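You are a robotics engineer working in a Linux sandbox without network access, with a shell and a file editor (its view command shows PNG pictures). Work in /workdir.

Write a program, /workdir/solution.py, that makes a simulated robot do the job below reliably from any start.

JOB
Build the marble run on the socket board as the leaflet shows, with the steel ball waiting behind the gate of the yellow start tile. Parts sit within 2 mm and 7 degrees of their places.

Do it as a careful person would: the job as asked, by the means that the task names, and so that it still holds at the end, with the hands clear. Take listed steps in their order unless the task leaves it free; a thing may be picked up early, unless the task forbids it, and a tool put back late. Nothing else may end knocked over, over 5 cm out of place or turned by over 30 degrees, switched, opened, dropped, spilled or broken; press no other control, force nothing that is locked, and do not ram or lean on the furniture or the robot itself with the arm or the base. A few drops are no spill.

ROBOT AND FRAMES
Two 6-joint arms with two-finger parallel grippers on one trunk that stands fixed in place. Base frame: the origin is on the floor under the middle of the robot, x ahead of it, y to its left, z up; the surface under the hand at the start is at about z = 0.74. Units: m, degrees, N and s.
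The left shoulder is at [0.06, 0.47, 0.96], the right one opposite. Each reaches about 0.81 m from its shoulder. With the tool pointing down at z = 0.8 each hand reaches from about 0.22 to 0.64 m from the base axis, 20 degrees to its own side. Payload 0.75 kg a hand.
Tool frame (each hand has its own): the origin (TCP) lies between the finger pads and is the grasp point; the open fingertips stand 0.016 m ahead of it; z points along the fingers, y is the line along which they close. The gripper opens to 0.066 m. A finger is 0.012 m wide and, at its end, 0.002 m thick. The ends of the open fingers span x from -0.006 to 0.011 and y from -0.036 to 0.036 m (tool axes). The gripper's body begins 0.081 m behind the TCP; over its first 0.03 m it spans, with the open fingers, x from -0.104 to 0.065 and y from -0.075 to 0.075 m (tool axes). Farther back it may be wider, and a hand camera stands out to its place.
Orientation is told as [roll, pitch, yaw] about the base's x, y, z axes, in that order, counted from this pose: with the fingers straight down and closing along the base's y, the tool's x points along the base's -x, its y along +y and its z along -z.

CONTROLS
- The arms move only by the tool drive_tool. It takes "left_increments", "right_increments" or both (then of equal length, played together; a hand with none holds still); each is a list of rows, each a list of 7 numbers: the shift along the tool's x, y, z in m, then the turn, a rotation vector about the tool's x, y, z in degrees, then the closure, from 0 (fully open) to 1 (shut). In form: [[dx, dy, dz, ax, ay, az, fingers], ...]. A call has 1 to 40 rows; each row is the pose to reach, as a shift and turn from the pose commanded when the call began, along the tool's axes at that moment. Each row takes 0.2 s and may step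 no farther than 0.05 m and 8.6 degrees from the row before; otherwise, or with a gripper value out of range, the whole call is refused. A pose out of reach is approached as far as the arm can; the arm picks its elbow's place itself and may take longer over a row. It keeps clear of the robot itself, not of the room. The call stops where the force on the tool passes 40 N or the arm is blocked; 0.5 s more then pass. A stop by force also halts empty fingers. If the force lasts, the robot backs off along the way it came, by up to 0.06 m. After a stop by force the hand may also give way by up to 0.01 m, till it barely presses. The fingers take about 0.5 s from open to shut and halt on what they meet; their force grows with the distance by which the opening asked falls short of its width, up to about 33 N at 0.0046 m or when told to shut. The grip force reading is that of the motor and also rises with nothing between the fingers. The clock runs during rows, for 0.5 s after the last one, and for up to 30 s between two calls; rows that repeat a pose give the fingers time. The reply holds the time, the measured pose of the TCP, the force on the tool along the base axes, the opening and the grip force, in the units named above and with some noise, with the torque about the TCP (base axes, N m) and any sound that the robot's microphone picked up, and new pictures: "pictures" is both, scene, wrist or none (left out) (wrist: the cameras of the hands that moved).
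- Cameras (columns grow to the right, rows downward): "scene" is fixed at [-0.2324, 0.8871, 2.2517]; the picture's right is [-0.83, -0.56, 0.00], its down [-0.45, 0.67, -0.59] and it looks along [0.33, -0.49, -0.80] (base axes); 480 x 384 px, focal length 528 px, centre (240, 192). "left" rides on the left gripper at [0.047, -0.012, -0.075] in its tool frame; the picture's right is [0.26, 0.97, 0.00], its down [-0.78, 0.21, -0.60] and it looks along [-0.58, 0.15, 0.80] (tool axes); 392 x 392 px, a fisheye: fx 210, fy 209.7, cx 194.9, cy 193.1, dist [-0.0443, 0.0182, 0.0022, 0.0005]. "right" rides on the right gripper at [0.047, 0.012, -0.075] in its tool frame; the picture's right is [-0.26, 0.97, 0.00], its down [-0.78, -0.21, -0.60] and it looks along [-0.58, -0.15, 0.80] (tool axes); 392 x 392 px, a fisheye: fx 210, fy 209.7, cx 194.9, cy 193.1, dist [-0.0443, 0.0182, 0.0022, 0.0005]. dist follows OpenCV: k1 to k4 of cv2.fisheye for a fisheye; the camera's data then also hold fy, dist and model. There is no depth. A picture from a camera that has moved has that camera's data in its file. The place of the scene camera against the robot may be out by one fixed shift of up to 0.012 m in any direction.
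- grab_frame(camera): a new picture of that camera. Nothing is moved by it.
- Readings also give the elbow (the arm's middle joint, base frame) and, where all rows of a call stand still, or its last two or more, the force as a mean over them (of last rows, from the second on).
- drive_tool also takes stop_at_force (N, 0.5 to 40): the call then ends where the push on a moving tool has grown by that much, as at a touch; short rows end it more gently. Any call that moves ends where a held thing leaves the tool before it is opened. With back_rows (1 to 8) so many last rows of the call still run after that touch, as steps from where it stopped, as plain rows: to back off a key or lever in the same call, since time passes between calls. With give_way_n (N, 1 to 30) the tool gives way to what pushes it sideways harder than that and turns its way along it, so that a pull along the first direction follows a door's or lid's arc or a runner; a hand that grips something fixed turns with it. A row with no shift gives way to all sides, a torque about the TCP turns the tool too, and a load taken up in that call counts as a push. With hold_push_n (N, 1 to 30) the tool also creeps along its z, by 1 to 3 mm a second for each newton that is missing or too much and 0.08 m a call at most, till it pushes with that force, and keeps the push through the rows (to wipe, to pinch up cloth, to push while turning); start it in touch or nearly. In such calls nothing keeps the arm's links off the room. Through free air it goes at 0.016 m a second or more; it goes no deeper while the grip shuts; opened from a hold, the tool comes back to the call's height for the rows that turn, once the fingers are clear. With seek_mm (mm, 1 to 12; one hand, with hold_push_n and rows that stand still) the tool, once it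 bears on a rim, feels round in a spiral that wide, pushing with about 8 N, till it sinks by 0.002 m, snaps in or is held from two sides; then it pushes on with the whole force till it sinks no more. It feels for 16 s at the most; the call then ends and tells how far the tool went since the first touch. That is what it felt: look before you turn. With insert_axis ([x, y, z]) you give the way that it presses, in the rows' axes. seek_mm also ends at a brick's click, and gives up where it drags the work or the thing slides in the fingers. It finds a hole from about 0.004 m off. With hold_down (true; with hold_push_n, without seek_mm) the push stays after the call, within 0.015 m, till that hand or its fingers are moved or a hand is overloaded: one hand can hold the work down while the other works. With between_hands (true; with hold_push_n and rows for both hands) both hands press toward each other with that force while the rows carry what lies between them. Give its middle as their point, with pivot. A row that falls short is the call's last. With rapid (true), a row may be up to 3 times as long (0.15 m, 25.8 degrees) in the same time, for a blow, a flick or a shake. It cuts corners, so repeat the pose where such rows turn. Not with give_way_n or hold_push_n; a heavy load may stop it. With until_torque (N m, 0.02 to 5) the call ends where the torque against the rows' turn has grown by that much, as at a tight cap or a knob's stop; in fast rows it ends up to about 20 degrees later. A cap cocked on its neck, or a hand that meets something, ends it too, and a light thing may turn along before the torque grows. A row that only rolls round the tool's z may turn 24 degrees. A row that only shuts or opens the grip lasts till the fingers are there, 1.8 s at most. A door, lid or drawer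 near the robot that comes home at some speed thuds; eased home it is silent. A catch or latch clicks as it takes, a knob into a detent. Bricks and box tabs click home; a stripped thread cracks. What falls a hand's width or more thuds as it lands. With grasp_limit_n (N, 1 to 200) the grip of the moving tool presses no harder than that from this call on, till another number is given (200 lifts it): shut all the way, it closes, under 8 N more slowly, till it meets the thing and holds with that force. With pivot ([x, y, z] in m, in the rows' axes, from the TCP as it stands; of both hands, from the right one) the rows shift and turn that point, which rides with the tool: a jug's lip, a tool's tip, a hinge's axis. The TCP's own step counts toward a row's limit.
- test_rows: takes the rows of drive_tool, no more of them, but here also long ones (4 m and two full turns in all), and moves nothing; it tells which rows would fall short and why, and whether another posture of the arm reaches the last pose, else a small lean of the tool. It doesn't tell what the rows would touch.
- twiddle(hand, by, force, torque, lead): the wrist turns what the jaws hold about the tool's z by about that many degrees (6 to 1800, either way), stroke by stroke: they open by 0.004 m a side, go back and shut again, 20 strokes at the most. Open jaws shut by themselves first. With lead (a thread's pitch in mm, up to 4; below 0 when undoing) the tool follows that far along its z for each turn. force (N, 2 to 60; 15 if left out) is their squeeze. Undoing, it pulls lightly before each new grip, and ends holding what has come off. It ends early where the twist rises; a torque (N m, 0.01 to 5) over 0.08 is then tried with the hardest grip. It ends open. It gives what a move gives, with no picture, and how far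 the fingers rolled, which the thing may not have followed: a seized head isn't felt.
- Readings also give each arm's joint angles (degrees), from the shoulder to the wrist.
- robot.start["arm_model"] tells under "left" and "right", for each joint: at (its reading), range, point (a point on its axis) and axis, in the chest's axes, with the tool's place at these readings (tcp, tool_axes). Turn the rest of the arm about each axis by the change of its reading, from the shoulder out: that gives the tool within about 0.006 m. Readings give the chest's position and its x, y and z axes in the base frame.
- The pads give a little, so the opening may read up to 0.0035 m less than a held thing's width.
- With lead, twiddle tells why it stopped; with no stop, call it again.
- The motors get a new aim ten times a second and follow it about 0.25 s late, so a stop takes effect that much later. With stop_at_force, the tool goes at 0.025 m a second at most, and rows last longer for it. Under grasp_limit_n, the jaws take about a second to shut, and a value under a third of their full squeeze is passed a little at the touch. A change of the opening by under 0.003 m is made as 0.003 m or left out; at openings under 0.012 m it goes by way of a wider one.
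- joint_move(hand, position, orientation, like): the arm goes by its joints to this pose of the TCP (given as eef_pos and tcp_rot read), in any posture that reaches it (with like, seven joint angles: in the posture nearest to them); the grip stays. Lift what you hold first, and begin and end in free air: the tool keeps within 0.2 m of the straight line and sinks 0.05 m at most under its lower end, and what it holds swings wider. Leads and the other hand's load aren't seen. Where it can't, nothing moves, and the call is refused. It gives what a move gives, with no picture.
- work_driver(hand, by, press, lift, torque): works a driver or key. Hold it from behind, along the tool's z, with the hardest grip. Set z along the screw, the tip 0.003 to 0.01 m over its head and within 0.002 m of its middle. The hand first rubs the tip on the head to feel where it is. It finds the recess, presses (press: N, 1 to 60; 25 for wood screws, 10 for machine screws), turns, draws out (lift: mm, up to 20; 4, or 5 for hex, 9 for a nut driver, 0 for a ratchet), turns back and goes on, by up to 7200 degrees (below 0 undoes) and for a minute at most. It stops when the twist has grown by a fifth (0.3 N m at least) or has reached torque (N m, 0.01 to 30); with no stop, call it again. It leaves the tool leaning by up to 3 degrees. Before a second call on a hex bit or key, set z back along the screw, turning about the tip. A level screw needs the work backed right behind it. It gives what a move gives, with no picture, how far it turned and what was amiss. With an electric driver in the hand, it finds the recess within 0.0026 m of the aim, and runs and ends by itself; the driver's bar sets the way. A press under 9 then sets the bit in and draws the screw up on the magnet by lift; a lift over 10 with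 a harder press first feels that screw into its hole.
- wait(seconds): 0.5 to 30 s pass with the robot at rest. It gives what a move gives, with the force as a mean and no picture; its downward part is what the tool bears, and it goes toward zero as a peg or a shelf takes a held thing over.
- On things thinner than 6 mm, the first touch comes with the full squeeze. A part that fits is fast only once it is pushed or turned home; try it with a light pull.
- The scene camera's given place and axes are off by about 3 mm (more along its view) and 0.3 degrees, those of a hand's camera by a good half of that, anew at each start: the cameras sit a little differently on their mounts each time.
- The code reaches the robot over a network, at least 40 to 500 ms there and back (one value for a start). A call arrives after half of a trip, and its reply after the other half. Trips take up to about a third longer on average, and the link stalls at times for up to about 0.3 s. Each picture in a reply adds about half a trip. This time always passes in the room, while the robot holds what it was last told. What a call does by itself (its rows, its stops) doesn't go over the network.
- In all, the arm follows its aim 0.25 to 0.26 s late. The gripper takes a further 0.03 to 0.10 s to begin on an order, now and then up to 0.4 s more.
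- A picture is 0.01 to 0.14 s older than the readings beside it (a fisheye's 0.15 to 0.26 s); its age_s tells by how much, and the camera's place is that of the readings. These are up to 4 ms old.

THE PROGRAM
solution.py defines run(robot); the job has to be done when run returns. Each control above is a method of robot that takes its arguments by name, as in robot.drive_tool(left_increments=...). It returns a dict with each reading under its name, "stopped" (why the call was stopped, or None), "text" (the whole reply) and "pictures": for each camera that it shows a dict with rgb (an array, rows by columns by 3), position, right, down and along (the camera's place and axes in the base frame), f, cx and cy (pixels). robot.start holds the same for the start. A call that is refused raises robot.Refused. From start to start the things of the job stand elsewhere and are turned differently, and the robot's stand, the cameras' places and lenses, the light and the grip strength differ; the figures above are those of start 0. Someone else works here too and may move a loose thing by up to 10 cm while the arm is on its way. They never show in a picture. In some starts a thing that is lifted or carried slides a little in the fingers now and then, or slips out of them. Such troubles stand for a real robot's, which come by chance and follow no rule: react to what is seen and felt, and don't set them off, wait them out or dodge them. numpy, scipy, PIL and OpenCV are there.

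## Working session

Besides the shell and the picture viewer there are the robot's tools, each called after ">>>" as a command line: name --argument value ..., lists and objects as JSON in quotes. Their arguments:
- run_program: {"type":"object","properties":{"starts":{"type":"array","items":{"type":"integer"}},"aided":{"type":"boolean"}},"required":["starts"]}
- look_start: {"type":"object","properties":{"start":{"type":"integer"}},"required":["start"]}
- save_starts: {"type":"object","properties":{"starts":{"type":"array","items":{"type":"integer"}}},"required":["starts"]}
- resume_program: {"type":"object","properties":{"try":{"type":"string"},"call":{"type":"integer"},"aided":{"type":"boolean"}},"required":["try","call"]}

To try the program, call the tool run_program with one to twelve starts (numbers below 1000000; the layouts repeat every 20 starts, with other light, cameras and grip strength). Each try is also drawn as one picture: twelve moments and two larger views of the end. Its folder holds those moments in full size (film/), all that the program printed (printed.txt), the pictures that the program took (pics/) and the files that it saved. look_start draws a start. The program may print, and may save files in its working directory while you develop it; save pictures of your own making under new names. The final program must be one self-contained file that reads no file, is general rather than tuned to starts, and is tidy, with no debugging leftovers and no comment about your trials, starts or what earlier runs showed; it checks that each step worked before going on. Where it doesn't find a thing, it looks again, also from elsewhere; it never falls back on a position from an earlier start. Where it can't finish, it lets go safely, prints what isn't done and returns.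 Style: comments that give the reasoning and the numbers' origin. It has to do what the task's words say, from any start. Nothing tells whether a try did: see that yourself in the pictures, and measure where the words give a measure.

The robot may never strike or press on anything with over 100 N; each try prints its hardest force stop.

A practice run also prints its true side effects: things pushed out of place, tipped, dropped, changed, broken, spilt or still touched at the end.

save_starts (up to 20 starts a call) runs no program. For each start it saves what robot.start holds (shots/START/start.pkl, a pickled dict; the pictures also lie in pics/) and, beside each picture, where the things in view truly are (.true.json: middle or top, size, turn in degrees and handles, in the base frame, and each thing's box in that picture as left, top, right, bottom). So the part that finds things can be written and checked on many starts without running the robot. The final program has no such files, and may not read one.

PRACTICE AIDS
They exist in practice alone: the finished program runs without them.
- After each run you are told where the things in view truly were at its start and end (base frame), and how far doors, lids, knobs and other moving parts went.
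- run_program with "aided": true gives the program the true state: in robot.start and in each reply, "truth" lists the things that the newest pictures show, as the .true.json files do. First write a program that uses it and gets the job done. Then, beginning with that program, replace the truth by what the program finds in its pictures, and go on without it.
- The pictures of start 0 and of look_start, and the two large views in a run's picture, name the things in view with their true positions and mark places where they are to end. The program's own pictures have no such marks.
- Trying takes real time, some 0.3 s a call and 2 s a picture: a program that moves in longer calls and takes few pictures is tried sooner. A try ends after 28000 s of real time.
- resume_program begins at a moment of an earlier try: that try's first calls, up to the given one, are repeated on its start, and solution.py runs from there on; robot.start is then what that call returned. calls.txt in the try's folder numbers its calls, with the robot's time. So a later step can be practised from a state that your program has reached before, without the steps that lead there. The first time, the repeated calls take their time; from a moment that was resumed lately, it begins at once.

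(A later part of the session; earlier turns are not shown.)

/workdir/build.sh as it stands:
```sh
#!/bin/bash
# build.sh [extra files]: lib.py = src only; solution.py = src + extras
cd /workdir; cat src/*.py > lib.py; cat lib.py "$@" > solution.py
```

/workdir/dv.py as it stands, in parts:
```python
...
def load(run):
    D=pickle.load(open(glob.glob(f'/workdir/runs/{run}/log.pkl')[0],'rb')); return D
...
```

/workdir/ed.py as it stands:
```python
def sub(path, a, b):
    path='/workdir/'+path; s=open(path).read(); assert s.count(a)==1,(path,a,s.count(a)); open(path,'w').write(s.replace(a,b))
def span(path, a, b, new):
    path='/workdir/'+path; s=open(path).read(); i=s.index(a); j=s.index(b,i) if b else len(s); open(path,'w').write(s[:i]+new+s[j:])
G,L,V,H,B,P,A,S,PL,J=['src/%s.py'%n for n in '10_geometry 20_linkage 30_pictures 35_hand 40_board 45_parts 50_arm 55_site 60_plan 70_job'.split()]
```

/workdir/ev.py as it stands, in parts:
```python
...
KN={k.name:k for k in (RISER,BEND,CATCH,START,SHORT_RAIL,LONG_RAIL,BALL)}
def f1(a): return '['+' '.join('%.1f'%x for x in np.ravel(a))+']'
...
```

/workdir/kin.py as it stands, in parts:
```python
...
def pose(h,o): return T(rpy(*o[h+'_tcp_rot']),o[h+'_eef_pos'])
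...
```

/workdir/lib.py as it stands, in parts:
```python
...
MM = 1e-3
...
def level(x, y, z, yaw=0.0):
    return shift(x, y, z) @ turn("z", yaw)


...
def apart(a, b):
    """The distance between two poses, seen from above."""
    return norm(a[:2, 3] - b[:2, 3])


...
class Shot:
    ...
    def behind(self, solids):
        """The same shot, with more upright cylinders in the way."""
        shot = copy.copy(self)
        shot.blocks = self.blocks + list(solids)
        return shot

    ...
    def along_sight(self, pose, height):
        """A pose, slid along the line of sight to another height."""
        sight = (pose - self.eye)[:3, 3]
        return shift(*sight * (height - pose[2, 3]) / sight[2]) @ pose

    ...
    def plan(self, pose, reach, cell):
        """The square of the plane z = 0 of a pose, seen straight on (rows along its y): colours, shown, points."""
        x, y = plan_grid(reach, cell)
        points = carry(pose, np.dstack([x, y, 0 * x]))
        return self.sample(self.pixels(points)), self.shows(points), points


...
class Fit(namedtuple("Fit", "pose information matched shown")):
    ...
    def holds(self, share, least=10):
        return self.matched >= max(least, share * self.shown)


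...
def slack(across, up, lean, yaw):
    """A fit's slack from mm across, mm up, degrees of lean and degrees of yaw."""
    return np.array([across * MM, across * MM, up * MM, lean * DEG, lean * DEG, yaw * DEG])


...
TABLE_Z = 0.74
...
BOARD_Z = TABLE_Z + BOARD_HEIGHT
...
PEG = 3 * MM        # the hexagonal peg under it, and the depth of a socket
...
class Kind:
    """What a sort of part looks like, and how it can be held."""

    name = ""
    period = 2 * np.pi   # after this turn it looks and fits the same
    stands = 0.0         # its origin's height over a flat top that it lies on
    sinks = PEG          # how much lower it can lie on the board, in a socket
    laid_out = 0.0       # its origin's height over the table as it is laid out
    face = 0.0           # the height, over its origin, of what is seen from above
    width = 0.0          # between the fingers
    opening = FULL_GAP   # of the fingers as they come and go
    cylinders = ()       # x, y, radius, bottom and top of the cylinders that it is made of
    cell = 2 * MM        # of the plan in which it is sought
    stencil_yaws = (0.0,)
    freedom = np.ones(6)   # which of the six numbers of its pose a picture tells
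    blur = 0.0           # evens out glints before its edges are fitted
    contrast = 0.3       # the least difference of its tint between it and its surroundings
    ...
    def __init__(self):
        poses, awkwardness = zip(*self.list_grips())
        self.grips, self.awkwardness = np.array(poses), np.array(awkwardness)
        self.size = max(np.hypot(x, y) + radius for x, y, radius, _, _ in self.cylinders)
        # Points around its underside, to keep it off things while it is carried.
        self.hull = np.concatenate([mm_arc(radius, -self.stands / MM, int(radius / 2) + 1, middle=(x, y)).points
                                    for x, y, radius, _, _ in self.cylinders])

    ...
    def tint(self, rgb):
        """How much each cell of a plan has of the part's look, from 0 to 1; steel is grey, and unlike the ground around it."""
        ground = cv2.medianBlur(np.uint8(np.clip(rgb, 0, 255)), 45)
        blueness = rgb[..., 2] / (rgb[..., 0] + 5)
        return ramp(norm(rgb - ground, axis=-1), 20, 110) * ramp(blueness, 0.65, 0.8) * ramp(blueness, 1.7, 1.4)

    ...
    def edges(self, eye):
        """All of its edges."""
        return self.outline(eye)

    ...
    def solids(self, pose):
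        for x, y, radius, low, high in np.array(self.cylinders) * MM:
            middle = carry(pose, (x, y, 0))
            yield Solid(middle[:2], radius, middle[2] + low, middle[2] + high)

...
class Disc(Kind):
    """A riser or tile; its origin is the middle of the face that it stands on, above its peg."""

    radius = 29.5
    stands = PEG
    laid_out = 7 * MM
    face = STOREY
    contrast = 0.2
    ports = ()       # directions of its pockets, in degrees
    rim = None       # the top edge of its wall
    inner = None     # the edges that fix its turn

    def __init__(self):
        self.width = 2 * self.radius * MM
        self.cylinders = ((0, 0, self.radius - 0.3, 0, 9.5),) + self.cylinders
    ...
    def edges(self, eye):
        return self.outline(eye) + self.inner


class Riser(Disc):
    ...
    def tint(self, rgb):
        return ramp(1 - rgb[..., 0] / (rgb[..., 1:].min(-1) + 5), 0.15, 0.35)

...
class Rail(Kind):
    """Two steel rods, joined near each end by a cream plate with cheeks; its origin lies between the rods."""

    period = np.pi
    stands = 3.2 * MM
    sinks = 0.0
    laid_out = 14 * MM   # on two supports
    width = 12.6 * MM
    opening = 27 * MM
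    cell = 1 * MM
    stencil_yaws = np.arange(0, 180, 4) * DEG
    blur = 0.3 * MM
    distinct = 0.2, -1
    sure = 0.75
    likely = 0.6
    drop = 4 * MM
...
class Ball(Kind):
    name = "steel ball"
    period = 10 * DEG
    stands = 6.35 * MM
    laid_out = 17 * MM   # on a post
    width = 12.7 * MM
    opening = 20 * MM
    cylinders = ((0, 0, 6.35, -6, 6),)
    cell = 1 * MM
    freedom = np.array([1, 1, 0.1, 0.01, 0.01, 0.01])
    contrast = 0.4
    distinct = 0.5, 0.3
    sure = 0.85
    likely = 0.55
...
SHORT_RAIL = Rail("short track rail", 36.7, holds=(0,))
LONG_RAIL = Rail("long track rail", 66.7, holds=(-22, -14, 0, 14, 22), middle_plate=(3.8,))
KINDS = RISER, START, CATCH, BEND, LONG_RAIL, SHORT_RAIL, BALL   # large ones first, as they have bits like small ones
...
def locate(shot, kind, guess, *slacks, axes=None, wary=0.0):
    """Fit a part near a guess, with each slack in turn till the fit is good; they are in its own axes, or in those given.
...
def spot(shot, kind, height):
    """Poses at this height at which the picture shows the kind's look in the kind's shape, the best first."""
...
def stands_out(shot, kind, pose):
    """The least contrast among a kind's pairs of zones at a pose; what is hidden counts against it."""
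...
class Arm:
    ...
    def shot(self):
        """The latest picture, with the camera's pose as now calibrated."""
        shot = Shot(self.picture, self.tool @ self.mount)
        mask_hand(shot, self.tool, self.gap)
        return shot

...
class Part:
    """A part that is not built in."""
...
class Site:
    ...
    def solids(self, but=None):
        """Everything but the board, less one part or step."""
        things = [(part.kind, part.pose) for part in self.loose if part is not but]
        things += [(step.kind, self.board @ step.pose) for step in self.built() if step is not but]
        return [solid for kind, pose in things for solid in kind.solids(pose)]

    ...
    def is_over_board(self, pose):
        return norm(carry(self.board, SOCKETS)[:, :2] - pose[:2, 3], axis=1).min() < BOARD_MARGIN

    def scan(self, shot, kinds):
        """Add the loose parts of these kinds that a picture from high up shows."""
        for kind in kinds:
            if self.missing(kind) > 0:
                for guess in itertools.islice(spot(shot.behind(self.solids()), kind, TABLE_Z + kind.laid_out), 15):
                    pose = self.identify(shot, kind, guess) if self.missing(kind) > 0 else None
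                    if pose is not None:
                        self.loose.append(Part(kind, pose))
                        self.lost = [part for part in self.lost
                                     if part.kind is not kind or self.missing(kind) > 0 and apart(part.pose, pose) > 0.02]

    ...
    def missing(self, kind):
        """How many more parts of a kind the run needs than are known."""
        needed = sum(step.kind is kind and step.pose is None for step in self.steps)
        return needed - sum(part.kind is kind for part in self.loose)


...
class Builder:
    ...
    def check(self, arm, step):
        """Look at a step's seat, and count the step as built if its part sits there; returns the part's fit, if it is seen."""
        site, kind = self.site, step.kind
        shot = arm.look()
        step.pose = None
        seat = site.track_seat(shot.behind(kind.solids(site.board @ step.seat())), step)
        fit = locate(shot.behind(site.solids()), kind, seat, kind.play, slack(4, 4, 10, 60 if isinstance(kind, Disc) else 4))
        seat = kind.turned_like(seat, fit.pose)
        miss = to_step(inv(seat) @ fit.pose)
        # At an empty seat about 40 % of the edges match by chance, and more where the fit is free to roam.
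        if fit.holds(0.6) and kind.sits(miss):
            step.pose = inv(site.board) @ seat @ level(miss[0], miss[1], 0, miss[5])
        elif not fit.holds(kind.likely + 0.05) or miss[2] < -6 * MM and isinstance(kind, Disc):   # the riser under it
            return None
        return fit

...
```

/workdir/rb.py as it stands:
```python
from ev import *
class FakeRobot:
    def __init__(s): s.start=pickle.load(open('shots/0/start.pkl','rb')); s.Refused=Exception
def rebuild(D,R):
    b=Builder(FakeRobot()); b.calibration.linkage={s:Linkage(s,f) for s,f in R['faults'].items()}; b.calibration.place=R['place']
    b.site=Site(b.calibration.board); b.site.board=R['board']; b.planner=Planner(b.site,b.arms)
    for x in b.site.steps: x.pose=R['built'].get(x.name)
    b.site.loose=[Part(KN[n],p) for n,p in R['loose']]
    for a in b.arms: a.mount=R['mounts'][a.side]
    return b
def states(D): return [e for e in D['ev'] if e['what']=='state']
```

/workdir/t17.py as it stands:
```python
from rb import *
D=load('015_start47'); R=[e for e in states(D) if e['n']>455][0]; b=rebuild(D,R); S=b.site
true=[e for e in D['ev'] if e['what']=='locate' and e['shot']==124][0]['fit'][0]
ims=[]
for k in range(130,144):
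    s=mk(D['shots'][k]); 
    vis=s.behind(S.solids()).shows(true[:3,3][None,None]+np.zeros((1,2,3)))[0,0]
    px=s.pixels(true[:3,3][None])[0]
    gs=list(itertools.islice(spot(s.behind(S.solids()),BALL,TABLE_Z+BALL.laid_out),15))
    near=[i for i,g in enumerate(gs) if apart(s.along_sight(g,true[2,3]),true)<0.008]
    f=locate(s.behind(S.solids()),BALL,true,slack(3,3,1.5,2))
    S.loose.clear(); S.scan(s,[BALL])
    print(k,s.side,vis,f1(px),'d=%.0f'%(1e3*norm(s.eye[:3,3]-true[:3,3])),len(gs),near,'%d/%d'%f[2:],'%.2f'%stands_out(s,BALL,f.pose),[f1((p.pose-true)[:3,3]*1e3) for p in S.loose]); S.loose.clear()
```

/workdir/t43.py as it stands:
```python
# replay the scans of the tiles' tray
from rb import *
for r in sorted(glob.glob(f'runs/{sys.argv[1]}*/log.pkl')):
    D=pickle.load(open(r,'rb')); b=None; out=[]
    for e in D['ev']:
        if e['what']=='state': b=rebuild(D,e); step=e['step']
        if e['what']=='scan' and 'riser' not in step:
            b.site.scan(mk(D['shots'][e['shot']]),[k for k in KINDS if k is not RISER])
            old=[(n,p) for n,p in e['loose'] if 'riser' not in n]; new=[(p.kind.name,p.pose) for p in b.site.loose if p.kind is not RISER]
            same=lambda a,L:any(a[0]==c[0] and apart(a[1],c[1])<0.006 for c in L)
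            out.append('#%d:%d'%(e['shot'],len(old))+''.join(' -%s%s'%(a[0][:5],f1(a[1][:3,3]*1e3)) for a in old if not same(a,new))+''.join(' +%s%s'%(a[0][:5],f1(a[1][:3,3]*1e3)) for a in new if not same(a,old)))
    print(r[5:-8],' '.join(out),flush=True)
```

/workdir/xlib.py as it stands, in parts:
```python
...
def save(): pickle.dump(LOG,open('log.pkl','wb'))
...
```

```bash
cd /workdir && export OMP_NUM_THREADS=1 OPENBLAS_NUM_THREADS=1 && cat > t45.py <<'EOF'
from rb import *
from PIL import Image
D=load('030_start149')
b=rebuild(D,states(D)[1]); site=b.site
kind=LONG_RAIL
ims=[]
for k in (16,17,53):
    s=mk(D['shots'][k]).behind(site.solids())
    kind.contrast=0.1
    for h in (0.754,0.7432):
        g=list(itertools.islice(spot(s,kind,h),6)); print(k,h,[f1(x[:2,3]*1e3) for x in g])
    P=level(0.558,-0.09,0.7432,np.pi/2)
    fit=locate(s,kind,P,slack(4,3,2,4)); print(fit[2:],f1(fit.pose[:3,3]*1e3),stands_out(s,kind,fit.pose))
    c,sh,pts=s.plan(fit.pose,0.1,0.001); t=kind.tint(c)
    ims.append(np.concatenate([np.uint8(np.clip(c,0,255)),np.uint8(np.dstack([t,t*sh,t*sh])*255)],1)[60:-60])
Image.fromarray(cv2.resize(np.concatenate(ims,0),None,fx=3,fy=3,interpolation=cv2.INTER_NEAREST)).save('v/a.png')
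EOF
python3 t45.py && echo ok
```

```text
16 0.754 ['[465.8 -327.2]', '[460.8 -259.2]', '[605.8 19.8]', '[647.8 -244.2]', '[629.8 28.8]', '[465.8 -270.2]']
16 0.7432 ['[467.7 -335.6]', '[614.7 25.4]', '[647.7 -105.6]', '[466.7 -271.6]', '[647.7 -120.6]', '[453.7 -222.6]']
(60, 82) [560.0 -93.5 740.2] -0.49762172
17 0.754 ['[454.0 -228.5]', '[460.0 -257.5]', '[466.0 -327.5]', '[557.0 -94.5]', '[489.0 -205.5]', '[466.0 -268.5]']
17 0.7432 ['[559.9 -94.9]', '[464.9 -333.9]', '[449.9 -220.9]', '[461.9 -277.9]', '[500.9 -155.9]', '[643.9 20.1]']
(90, 104) [560.4 -93.9 744.8] 0.17866156
53 0.754 ['[454.1 -228.7]', '[460.1 -257.7]', '[466.1 -325.7]', '[489.1 -205.7]', '[573.1 2.3]', '[711.1 -202.7]']
53 0.7432 ['[451.0 -221.1]', '[465.0 -333.1]', '[462.0 -278.1]', '[560.0 -95.1]', '[501.0 -156.1]', '[643.0 18.9]']
(86, 104) [560.4 -94.1 745.0] 0.09256421
ok
```

View /workdir/v/a.png

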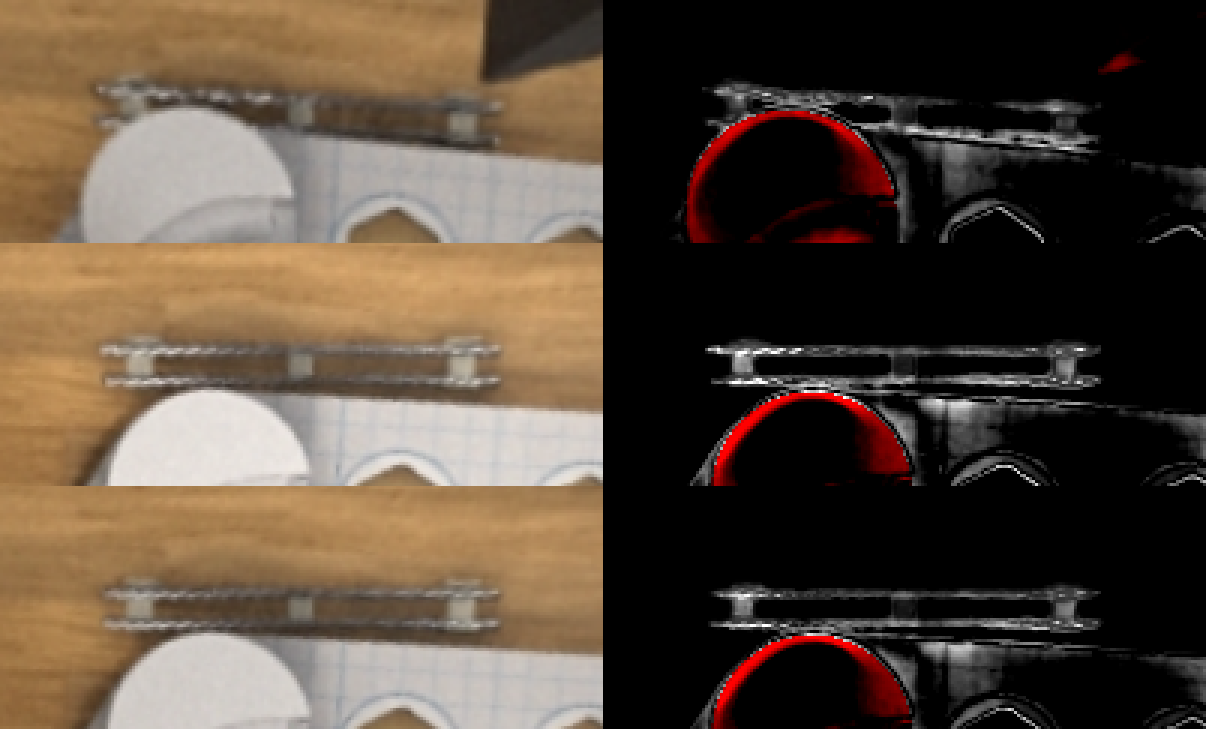

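```bash
cd /workdir && export OMP_NUM_THREADS=1 OPENBLAS_NUM_THREADS=1 && cp -r src old/src_030 && python3 - <<'EOF'
from ed import *
sub(J,'''        elif not fit.holds(kind.likely + 0.05) or miss[2] < -6 * MM and isinstance(kind, Disc):   # the riser under it
            return None
''','''        elif not fit.holds(kind.likely + 0.05, 0.6 * kind.edge_count):
            return None
        elif miss[2] < -6 * MM and isinstance(kind, Disc):   # the riser under it
            return None
''')
sub(P,'''        self.size = max(''','''        self.edge_count = len(self.edges(np.array([0, 0, 0.1])).points)   # as seen from above
        self.size = max(''')
EOF
./build.sh dev.py; python3 -c "
from lib import *
for k in KINDS: print(k.name,k.edge_count,[len(k.edges(np.array(e)).points) for e in ((0.05,0,0.1),(0,0.1,0.1))])"
cat > t46.py <<'EOF'
# checks that did not sit: what the askew test says
from rb import *
for r in sorted(glob.glob('runs/*/log.pkl')):
    if int(r[5:8])<15: continue
    D=pickle.load(open(r,'rb')); last=None; out=[]
    for e in D['ev']:
        if e['what']=='locate': last=e
        if e['what']=='check' and not e['ok'] and np.isfinite(e['miss'][0]): out.append('#%d %s %d/%d'%(e['shot'],last['kind'][:5],*last['fit'][2:]))
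    if out: print(r[5:-8],' '.join(out))
EOF
timeout 500 python3 t46.py
```

```text
teal riser 102 [102, 102]
yellow start tile 96 [86, 107]
orange catch tile 86 [78, 96]
white bend tile 82 [72, 89]
long track rail 104 [104, 104]
short track rail 76 [76, 76]
steel ball 24 [24, 24]
015_start47 #163 short 55/72
017_start61 #118 white 80/89 #119 white 86/89 #120 white 91/93
017_start67 #127 yello 86/93 #128 yello 87/97 #151 yello 88/96 #152 yello 80/93 #165 yello 88/95 #166 yello 84/95 #167 yello 86/87 #198 long  55/68 #199 long  74/98 #248 long  78/99
017_start74 #106 long  55/70 #110 long  47/58 #114 white 78/83 #115 white 74/84 #116 white 79/90 #122 teal  30/36
021_start67 #17 long  76/96
022_start108 #147 long  80/96 #148 long  77/95
025_start116 #118 short 57/68 #119 short 48/68
026_start121 #109 short 57/72
026_start123 #106 short 57/68
028_start134 #20 long  38/57 #21 long  71/96
029_start142 #127 short 54/68
030_start149 #75 long  42/63 #135 short 22/33 #148 short 28/40 #161 short 22/33 #163 short 24/34 #175 short 23/32 #190 short 18/24 #201 short 22/32 #214 short 24/33 #216 short 24/32 #229 short 38/58 #240 short 21/32 #271 long  39/60 #312 short 22/32 #313 short 21/32
```

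```bash
cd /workdir && export OMP_NUM_THREADS=1 OPENBLAS_NUM_THREADS=1 && python3 - <<'EOF'
from ed import *
sub(J,'fit.holds(kind.likely + 0.05, 0.6 * kind.edge_count)','fit.holds(kind.likely + 0.07, 0.45 * kind.edge_count)')
sub(S,'''        for kind in kinds:
            if self.missing(kind) > 0:
                for guess in itertools.islice(spot(shot.behind(self.solids()), kind, TABLE_Z + kind.laid_out), 15):
''','''        for kind, height in [(kind, height) for kind in kinds for height in kind.sought_at]:
            if self.missing(kind) > 0:
                for guess in itertools.islice(spot(shot.behind(self.solids()), kind, TABLE_Z + height), 15):
''')
sub(P,'''    laid_out = 0.0       # its origin's height over the table as it is laid out
''','''    sought_at = ()       # its origin's heights over the table: as it is laid out, then any that looks much different
''')
sub(P,"    laid_out = 7 * MM\n","    sought_at = (7 * MM,)\n")
sub(P,"    laid_out = 14 * MM   # on two supports\n","    sought_at = (14 * MM, stands)   # on its two supports, or fallen\n")
sub(P,"    laid_out = 17 * MM   # on a post\n","    sought_at = (17 * MM,)   # on a post\n")
EOF
grep -n "laid_out" src/* *.py | grep -v "^lib.py\|^solution.py"; ./build.sh dev.py
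cat > t47.py <<'EOF'
# rail candidates in all scans: contrast, fit, stands_out; flagged true if near a known rail of that kind
from rb import *
rows=[]
for r in sorted(glob.glob(f'runs/{sys.argv[1]}*/log.pkl')):
    D=pickle.load(open(r,'rb')); b=None
    scans=[e for e in D['ev'] if e['what']=='scan' and 'riser' not in e['step']]
    known=[(n,p) for e in scans for n,p in e['loose']]
    for e in D['ev']:
        if e['what']=='state': b=rebuild(D,e)
        if any(e is x for x in scans[:int(sys.argv[2])]):
            b.site.loose=[Part(KN[n],p) for n,p in e['loose'] if 'rail' not in n and 'ball' not in n]
            s=mk(D['shots'][e['shot']]); sb=s.behind(b.site.solids())
            for kind in (LONG_RAIL,SHORT_RAIL):
                kind.contrast=0.15
                for h in kind.sought_at:
                    for i,g in enumerate(itertools.islice(spot(sb,kind,TABLE_Z+h),8)):
                        ob=s.along_sight(g,BOARD_Z-PEG/2+kind.stands)
                        if b.site.is_over_board(ob): g=ob
                        fit=locate(sb,kind,g,slack(3,3,1.5,2))
                        if fit.holds(0.7,0.6*kind.edge_count):
                            true=any(n==kind.name and apart(p,fit.pose)<0.005 for n,p in known)
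                            print(r[5:-8],e['shot'],kind.name[:5],'%.0f'%(h*1e3),i,'%d/%d'%fit[2:],f1(fit.pose[:3,3]*1e3),'%.2f'%stands_out(sb,kind,fit.pose),'T' if true else 'FALSE',flush=True)
EOF
(timeout 550 python3 t47.py 029 3 > o1.txt &  timeout 550 python3 t47.py 030 28 > o2.txt; wait); grep FALSE o1.txt | head -70; echo; grep -c " T" o1.txt; grep FALSE o2.txt
```

```text
t17.py:9:    gs=list(itertools.islice(spot(s.behind(S.solids()),BALL,TABLE_Z+BALL.laid_out),15))
t32.py:6:    for g in itertools.islice(spot(shot.behind(S.solids()),kind,TABLE_Z+kind.laid_out),15):
t34.py:7:    S.loose=[Part(KN[t['name']],level(*t['centre'][:2],TABLE_Z+KN[t['name']].laid_out,t['yaw']*DEG)) for t in TT if t['name'] in KN]
029_start140 64 long  14 1 73/104 [510.7 -317.9 747.4] 0.00 FALSE
029_start140 64 long  14 4 79/100 [550.5 -291.1 754.0] -0.97 FALSE
029_start140 64 long  14 6 77/104 [548.3 -307.2 756.9] 0.00 FALSE
029_start140 64 long  3 0 80/104 [563.7 -304.1 741.1] 0.09 FALSE
029_start140 64 long  3 4 81/104 [563.9 -304.2 740.9] 0.07 FALSE
029_start140 64 short 14 1 58/76 [553.6 -267.3 749.9] 0.00 FALSE
029_start140 64 short 14 2 56/76 [555.2 -322.8 750.4] 0.00 FALSE
029_start140 64 short 14 4 55/76 [553.4 -283.5 750.6] -0.01 FALSE
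029_start140 64 short 3 1 59/76 [558.4 -266.8 745.0] 0.00 FALSE
029_start140 64 short 3 2 56/76 [559.5 -323.2 746.0] 0.00 FALSE
029_start140 64 short 3 6 59/76 [559.7 -331.7 746.4] 0.00 FALSE
029_start140 65 long  14 1 85/104 [506.5 -325.2 746.3] -0.02 FALSE
029_start140 65 long  14 2 80/104 [504.3 -274.9 747.4] 0.01 FALSE
029_start140 65 long  3 0 82/104 [553.2 -301.5 746.2] 0.54 FALSE
029_start140 65 long  3 3 75/104 [554.9 -294.4 740.2] 0.21 FALSE
029_start140 65 long  3 6 74/104 [502.9 -217.0 738.9] 0.00 FALSE
029_start140 65 short 14 2 63/76 [551.4 -266.0 749.1] 0.30 FALSE
029_start140 65 short 14 3 55/76 [554.0 -330.4 749.1] 0.35 FALSE
029_start140 65 short 14 7 63/76 [551.4 -266.0 749.0] 0.30 FALSE
029_start140 65 short 3 3 62/76 [551.8 -265.9 747.6] 0.28 FALSE
029_start140 65 short 3 6 58/76 [554.9 -330.8 746.3] 0.34 FALSE
029_start140 65 short 3 7 54/76 [503.4 -295.8 749.1] -0.08 FALSE
029_start141 75 long  14 3 76/104 [601.4 -339.8 756.7] 0.00 FALSE
029_start141 75 long  14 7 74/104 [563.3 -357.7 747.3] 0.01 FALSE
029_start141 75 long  3 2 72/99 [616.6 -326.6 740.7] -0.61 FALSE
029_start141 75 long  3 3 73/104 [563.8 -357.7 746.7] 0.01 FALSE
029_start141 75 short 14 1 49/70 [604.9 -299.6 752.2] -0.67 FALSE
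029_start141 75 short 14 2 57/76 [608.9 -363.6 749.5] 0.00 FALSE
029_start141 75 short 3 0 58/76 [561.6 -385.9 750.3] 0.64 FALSE
029_start141 75 short 3 1 53/71 [611.3 -298.3 745.8] -0.59 FALSE
029_start141 75 short 3 2 54/76 [612.1 -355.5 746.0] 0.04 FALSE
029_start141 75 short 3 4 54/76 [618.3 -345.6 739.3] -0.13 FALSE
029_start141 75 short 3 5 54/76 [614.2 -316.1 743.0] -0.02 FALSE
029_start141 75 short 3 6 57/76 [612.9 -364.1 745.6] 0.00 FALSE
029_start141 76 long  14 1 82/104 [558.2 -357.2 747.6] -0.10 FALSE
029_start141 76 long  3 1 80/104 [558.7 -359.2 744.7] -0.06 FALSE
029_start141 76 long  3 4 79/104 [557.3 -304.4 744.3] 0.22 FALSE
029_start141 76 short 14 1 57/76 [605.6 -363.1 749.3] 0.27 FALSE
029_start141 76 short 14 7 58/76 [604.0 -298.8 749.5] 0.24 FALSE
029_start141 76 short 3 1 56/76 [606.6 -363.4 746.4] 0.26 FALSE
029_start141 76 short 3 5 60/76 [602.3 -330.8 745.9] -0.29 FALSE
029_start141 76 short 3 7 57/76 [606.6 -363.5 746.4] 0.24 FALSE
029_start142 72 long  14 1 70/100 [553.6 -327.1 755.1] -0.20 FALSE
029_start142 72 long  14 2 79/100 [552.4 -364.3 759.5] -0.73 FALSE
029_start142 72 long  14 4 78/104 [601.2 -336.2 753.1] 0.00 FALSE
029_start142 72 short 3 1 54/76 [608.5 -313.2 743.5] 0.48 FALSE
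029_start142 72 short 3 3 56/76 [612.0 -378.4 743.4] -0.02 FALSE
029_start142 72 short 3 6 55/76 [612.8 -355.9 740.9] -0.02 FALSE
029_start142 73 long  14 1 74/104 [556.9 -373.0 747.3] 0.00 FALSE
029_start142 73 long  14 3 78/104 [554.7 -323.1 746.7] 0.04 FALSE
029_start142 73 long  14 6 73/104 [556.9 -373.1 747.1] 0.00 FALSE
029_start142 73 long  3 1 75/104 [557.1 -373.3 744.4] 0.01 FALSE
029_start142 73 long  3 2 77/104 [554.7 -323.0 746.2] 0.04 FALSE
029_start142 73 long  3 6 75/104 [605.3 -351.4 739.1] 0.34 FALSE
029_start142 73 short 14 2 56/76 [604.6 -377.0 749.8] 0.19 FALSE
029_start142 73 short 3 3 56/76 [605.6 -378.2 745.4] 0.23 FALSE
029_start142 90 long  14 1 75/100 [549.6 -325.5 760.9] -0.78 FALSE
029_start142 90 long  14 2 76/100 [552.2 -363.8 759.9] -0.89 FALSE
029_start142 90 long  14 7 79/104 [600.7 -335.8 753.7] 0.00 FALSE
029_start142 90 long  3 5 73/104 [614.3 -351.3 739.1] 0.03 FALSE
029_start142 90 short 14 1 54/76 [605.4 -313.3 747.1] 0.39 FALSE
029_start142 90 short 14 7 54/76 [597.3 -306.8 756.2] 0.01 FALSE
029_start142 90 short 3 1 55/76 [608.9 -313.0 743.3] 0.43 FALSE
029_start142 90 short 3 4 54/76 [610.8 -377.9 744.7] -0.02 FALSE
029_start145 65 long  14 1 74/104 [446.6 -356.7 759.4] -0.16 FALSE
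029_start145 65 short 3 7 56/76 [506.6 -374.4 742.3] 0.01 FALSE
029_start145 66 long  14 1 78/104 [452.9 -365.1 746.4] 0.25 FALSE
029_start145 66 long  3 1 75/104 [453.3 -365.9 743.3] 0.27 FALSE
029_start145 66 long  3 4 75/104 [503.7 -337.6 737.2] 0.31 FALSE
029_start145 66 short 14 1 57/76 [497.6 -370.3 754.0] 0.28 FALSE

102
030_start149 10 long  3 0 73/104 [470.6 -375.3 745.9] -0.01 FALSE
030_start149 10 short 3 5 55/76 [477.4 -411.5 738.6] 0.15 FALSE
030_start149 11 long  14 0 85/104 [464.9 -374.8 746.6] 0.03 FALSE
030_start149 11 long  14 1 77/104 [464.4 -375.7 752.3] 0.07 FALSE
030_start149 11 long  14 3 75/104 [463.8 -330.6 755.9] -0.05 FALSE
030_start149 11 long  14 4 74/104 [464.1 -368.0 755.2] 0.24 FALSE
030_start149 11 long  3 0 85/104 [465.0 -374.4 745.2] 0.03 FALSE
030_start149 11 long  3 1 79/104 [464.5 -324.3 744.9] -0.11 FALSE
030_start149 11 long  3 5 78/104 [464.9 -266.2 740.1] 0.00 FALSE
030_start149 12 long  14 0 76/104 [460.7 -368.4 760.2] 0.10 FALSE
030_start149 12 long  14 2 86/104 [460.2 -330.7 760.7] -0.01 FALSE
030_start149 12 long  14 3 74/104 [460.5 -268.0 759.3] -0.48 FALSE
030_start149 12 long  3 0 74/104 [468.1 -375.1 746.2] -0.02 FALSE
030_start149 12 long  3 5 73/104 [468.5 -333.2 745.4] -0.02 FALSE
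030_start149 12 short 3 2 59/76 [470.0 -292.4 741.7] 0.62 FALSE
030_start149 13 long  14 0 74/104 [464.7 -375.6 749.2] 0.04 FALSE
030_start149 13 long  14 2 78/104 [464.8 -375.4 748.1] 0.04 FALSE
030_start149 13 long  14 4 78/104 [463.9 -330.5 755.9] 0.01 FALSE
030_start149 13 long  14 5 82/104 [464.4 -324.7 746.4] -0.07 FALSE
030_start149 13 long  3 0 82/104 [465.0 -375.0 745.1] 0.03 FALSE
030_start149 13 long  3 1 82/104 [464.4 -324.7 746.1] -0.07 FALSE
030_start149 13 short 3 4 62/76 [465.3 -406.6 743.3] 0.66 FALSE
030_start149 15 long  14 0 77/104 [465.3 -376.3 748.3] -0.08 FALSE
030_start149 15 long  14 2 78/104 [465.0 -326.7 747.0] 0.04 FALSE
030_start149 15 long  14 3 73/104 [463.7 -366.7 758.0] -0.06 FALSE
030_start149 15 long  3 0 80/104 [465.9 -377.1 744.7] -0.07 FALSE
030_start149 15 long  3 1 76/104 [465.2 -326.6 746.0] 0.04 FALSE
030_start149 16 long  14 0 73/104 [464.6 -327.3 752.3] 0.12 FALSE
030_start149 16 long  3 0 75/104 [465.6 -334.6 745.1] 0.10 FALSE
030_start149 16 short 3 0 69/76 [464.9 -303.4 747.8] 0.45 FALSE
030_start149 16 short 3 3 58/76 [466.9 -315.7 740.3] 0.19 FALSE
030_start149 17 long  14 3 91/104 [560.2 -93.9 745.3] 0.18 FALSE
030_start149 17 long  3 0 92/104 [560.5 -93.9 744.7] 0.18 FALSE
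030_start149 17 long  3 1 68/89 [463.6 -333.4 745.1] -0.82 FALSE
030_start149 17 short 3 1 55/76 [562.2 -125.1 736.1] 0.07 FALSE
030_start149 17 short 3 4 54/76 [462.7 -314.4 740.4] 0.09 FALSE
030_start149 18 long  14 3 73/104 [460.4 -320.8 759.1] 0.02 FALSE
030_start149 18 long  14 5 63/90 [466.5 -376.5 749.8] -0.02 FALSE
030_start149 18 short 14 4 54/76 [462.3 -289.0 756.2] -0.03 FALSE
030_start149 18 short 3 3 54/76 [469.9 -305.4 743.7] 0.06 FALSE
030_start149 19 short 14 0 54/76 [636.4 122.9 755.9] -0.31 FALSE
030_start149 20 long  14 0 74/104 [464.8 -326.6 753.5] 0.28 FALSE
030_start149 20 long  3 0 74/104 [470.3 -335.6 744.4] 0.27 FALSE
030_start149 20 short 3 0 60/76 [468.4 -304.6 747.0] 0.37 FALSE
030_start149 20 short 3 1 62/76 [470.7 -308.1 743.3] 0.34 FALSE
030_start149 21 long  14 2 80/104 [464.1 -371.0 750.9] 0.06 FALSE
030_start149 21 long  3 2 82/104 [464.6 -369.4 747.3] 0.04 FALSE
030_start149 25 long  14 0 75/104 [464.2 -322.8 752.5] 0.08 FALSE
030_start149 25 long  14 5 76/104 [461.8 -332.0 757.0] -0.05 FALSE
030_start149 25 long  14 6 70/91 [465.1 -366.4 752.0] 0.01 FALSE
030_start149 25 long  3 5 65/92 [470.1 -359.9 744.0] -0.41 FALSE
030_start149 25 short 14 4 55/76 [465.0 -286.9 751.5] 0.09 FALSE
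030_start149 25 short 14 5 49/64 [463.5 -393.3 755.1] -0.38 FALSE
030_start149 25 short 3 0 65/76 [467.9 -290.4 746.6] 0.71 FALSE
030_start149 25 short 3 5 61/76 [473.0 -278.8 738.7] 0.29 FALSE
030_start149 26 short 3 2 55/76 [471.4 -298.2 746.9] 0.80 FALSE
030_start149 33 short 3 3 54/76 [672.9 576.8 741.1] -0.05 FALSE
030_start149 46 long  3 2 74/104 [471.1 -366.6 745.2] -0.03 FALSE
```

```bash
cd /workdir && export OMP_NUM_THREADS=1 OPENBLAS_NUM_THREADS=1 && python3 - <<'EOF'
from ed import *
sub(S,'''        for kind, height in [(kind, height) for kind in kinds for height in kind.sought_at]:
''','''        for kind, height in [(kind, height) for kind in kinds for height in kind.sought_at[:None if self.lost else 1]]:
''')
sub(P,'''    sought_at = ()       # its origin's heights over the table: as it is laid out, then any that looks much different
''','''    sought_at = ()       # its origin's heights over the table: as it is laid out and, if that looks different, fallen
''')
sub(P,"   # on its two supports, or fallen\n","   # on two supports\n")
EOF
sed -i 's/\.laid_out/.sought_at[0]/' t17.py t32.py t34.py; ./build.sh dev.py; grep -n "def scan" -A 12 src/55_site.py; timeout 500 python3 t43.py 029_start14 | cut -c1-200; tail -3 solution.py
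```

```text
159:    def scan(self, shot, kinds):
160-        """Add the loose parts of these kinds that a picture from high up shows."""
161-        for kind, height in [(kind, height) for kind in kinds for height in kind.sought_at[:None if self.lost else 1]]:
162-            if self.missing(kind) > 0:
163-                for guess in itertools.islice(spot(shot.behind(self.solids()), kind, TABLE_Z + height), 15):
164-                    pose = self.identify(shot, kind, guess) if self.missing(kind) > 0 else None
165-                    if pose is not None:
166-                        self.loose.append(Part(kind, pose))
167-                        self.lost = [part for part in self.lost
168-                                     if part.kind is not kind or self.missing(kind) > 0 and apart(part.pose, pose) > 0.02]
169-
170-    def identify(self, shot, kind, guess):
171-        """The pose of a part that isn't known yet, near a guess; None if there is no such part."""
029_start140 #64:6 #65:8 #120:1
029_start141 #75:6 #76:8
029_start142 #72:5 #73:7 #90:5 #91:5 #92:5 #93:5 #94:6
029_start145 #65:6 #66:8
029_start147 #60:6 #61:8 #67:6 #68:7 #78:4 #79:6 #88:5 #89:5 #90:6
029_start149 #60:5 #61:7 #86:4 #87:4 #88:4 #89:4 #90:5
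    except Exception: traceback.print_exc()
    finally:
        pickle.dump(dict(log=LOG,shots=SHOTS,ev=EV),open('log.pkl','wb')); print('clock %.0f calls %d shots %d'%(ROB[0].clock,ROB[0].n,len(SHOTS)))
```

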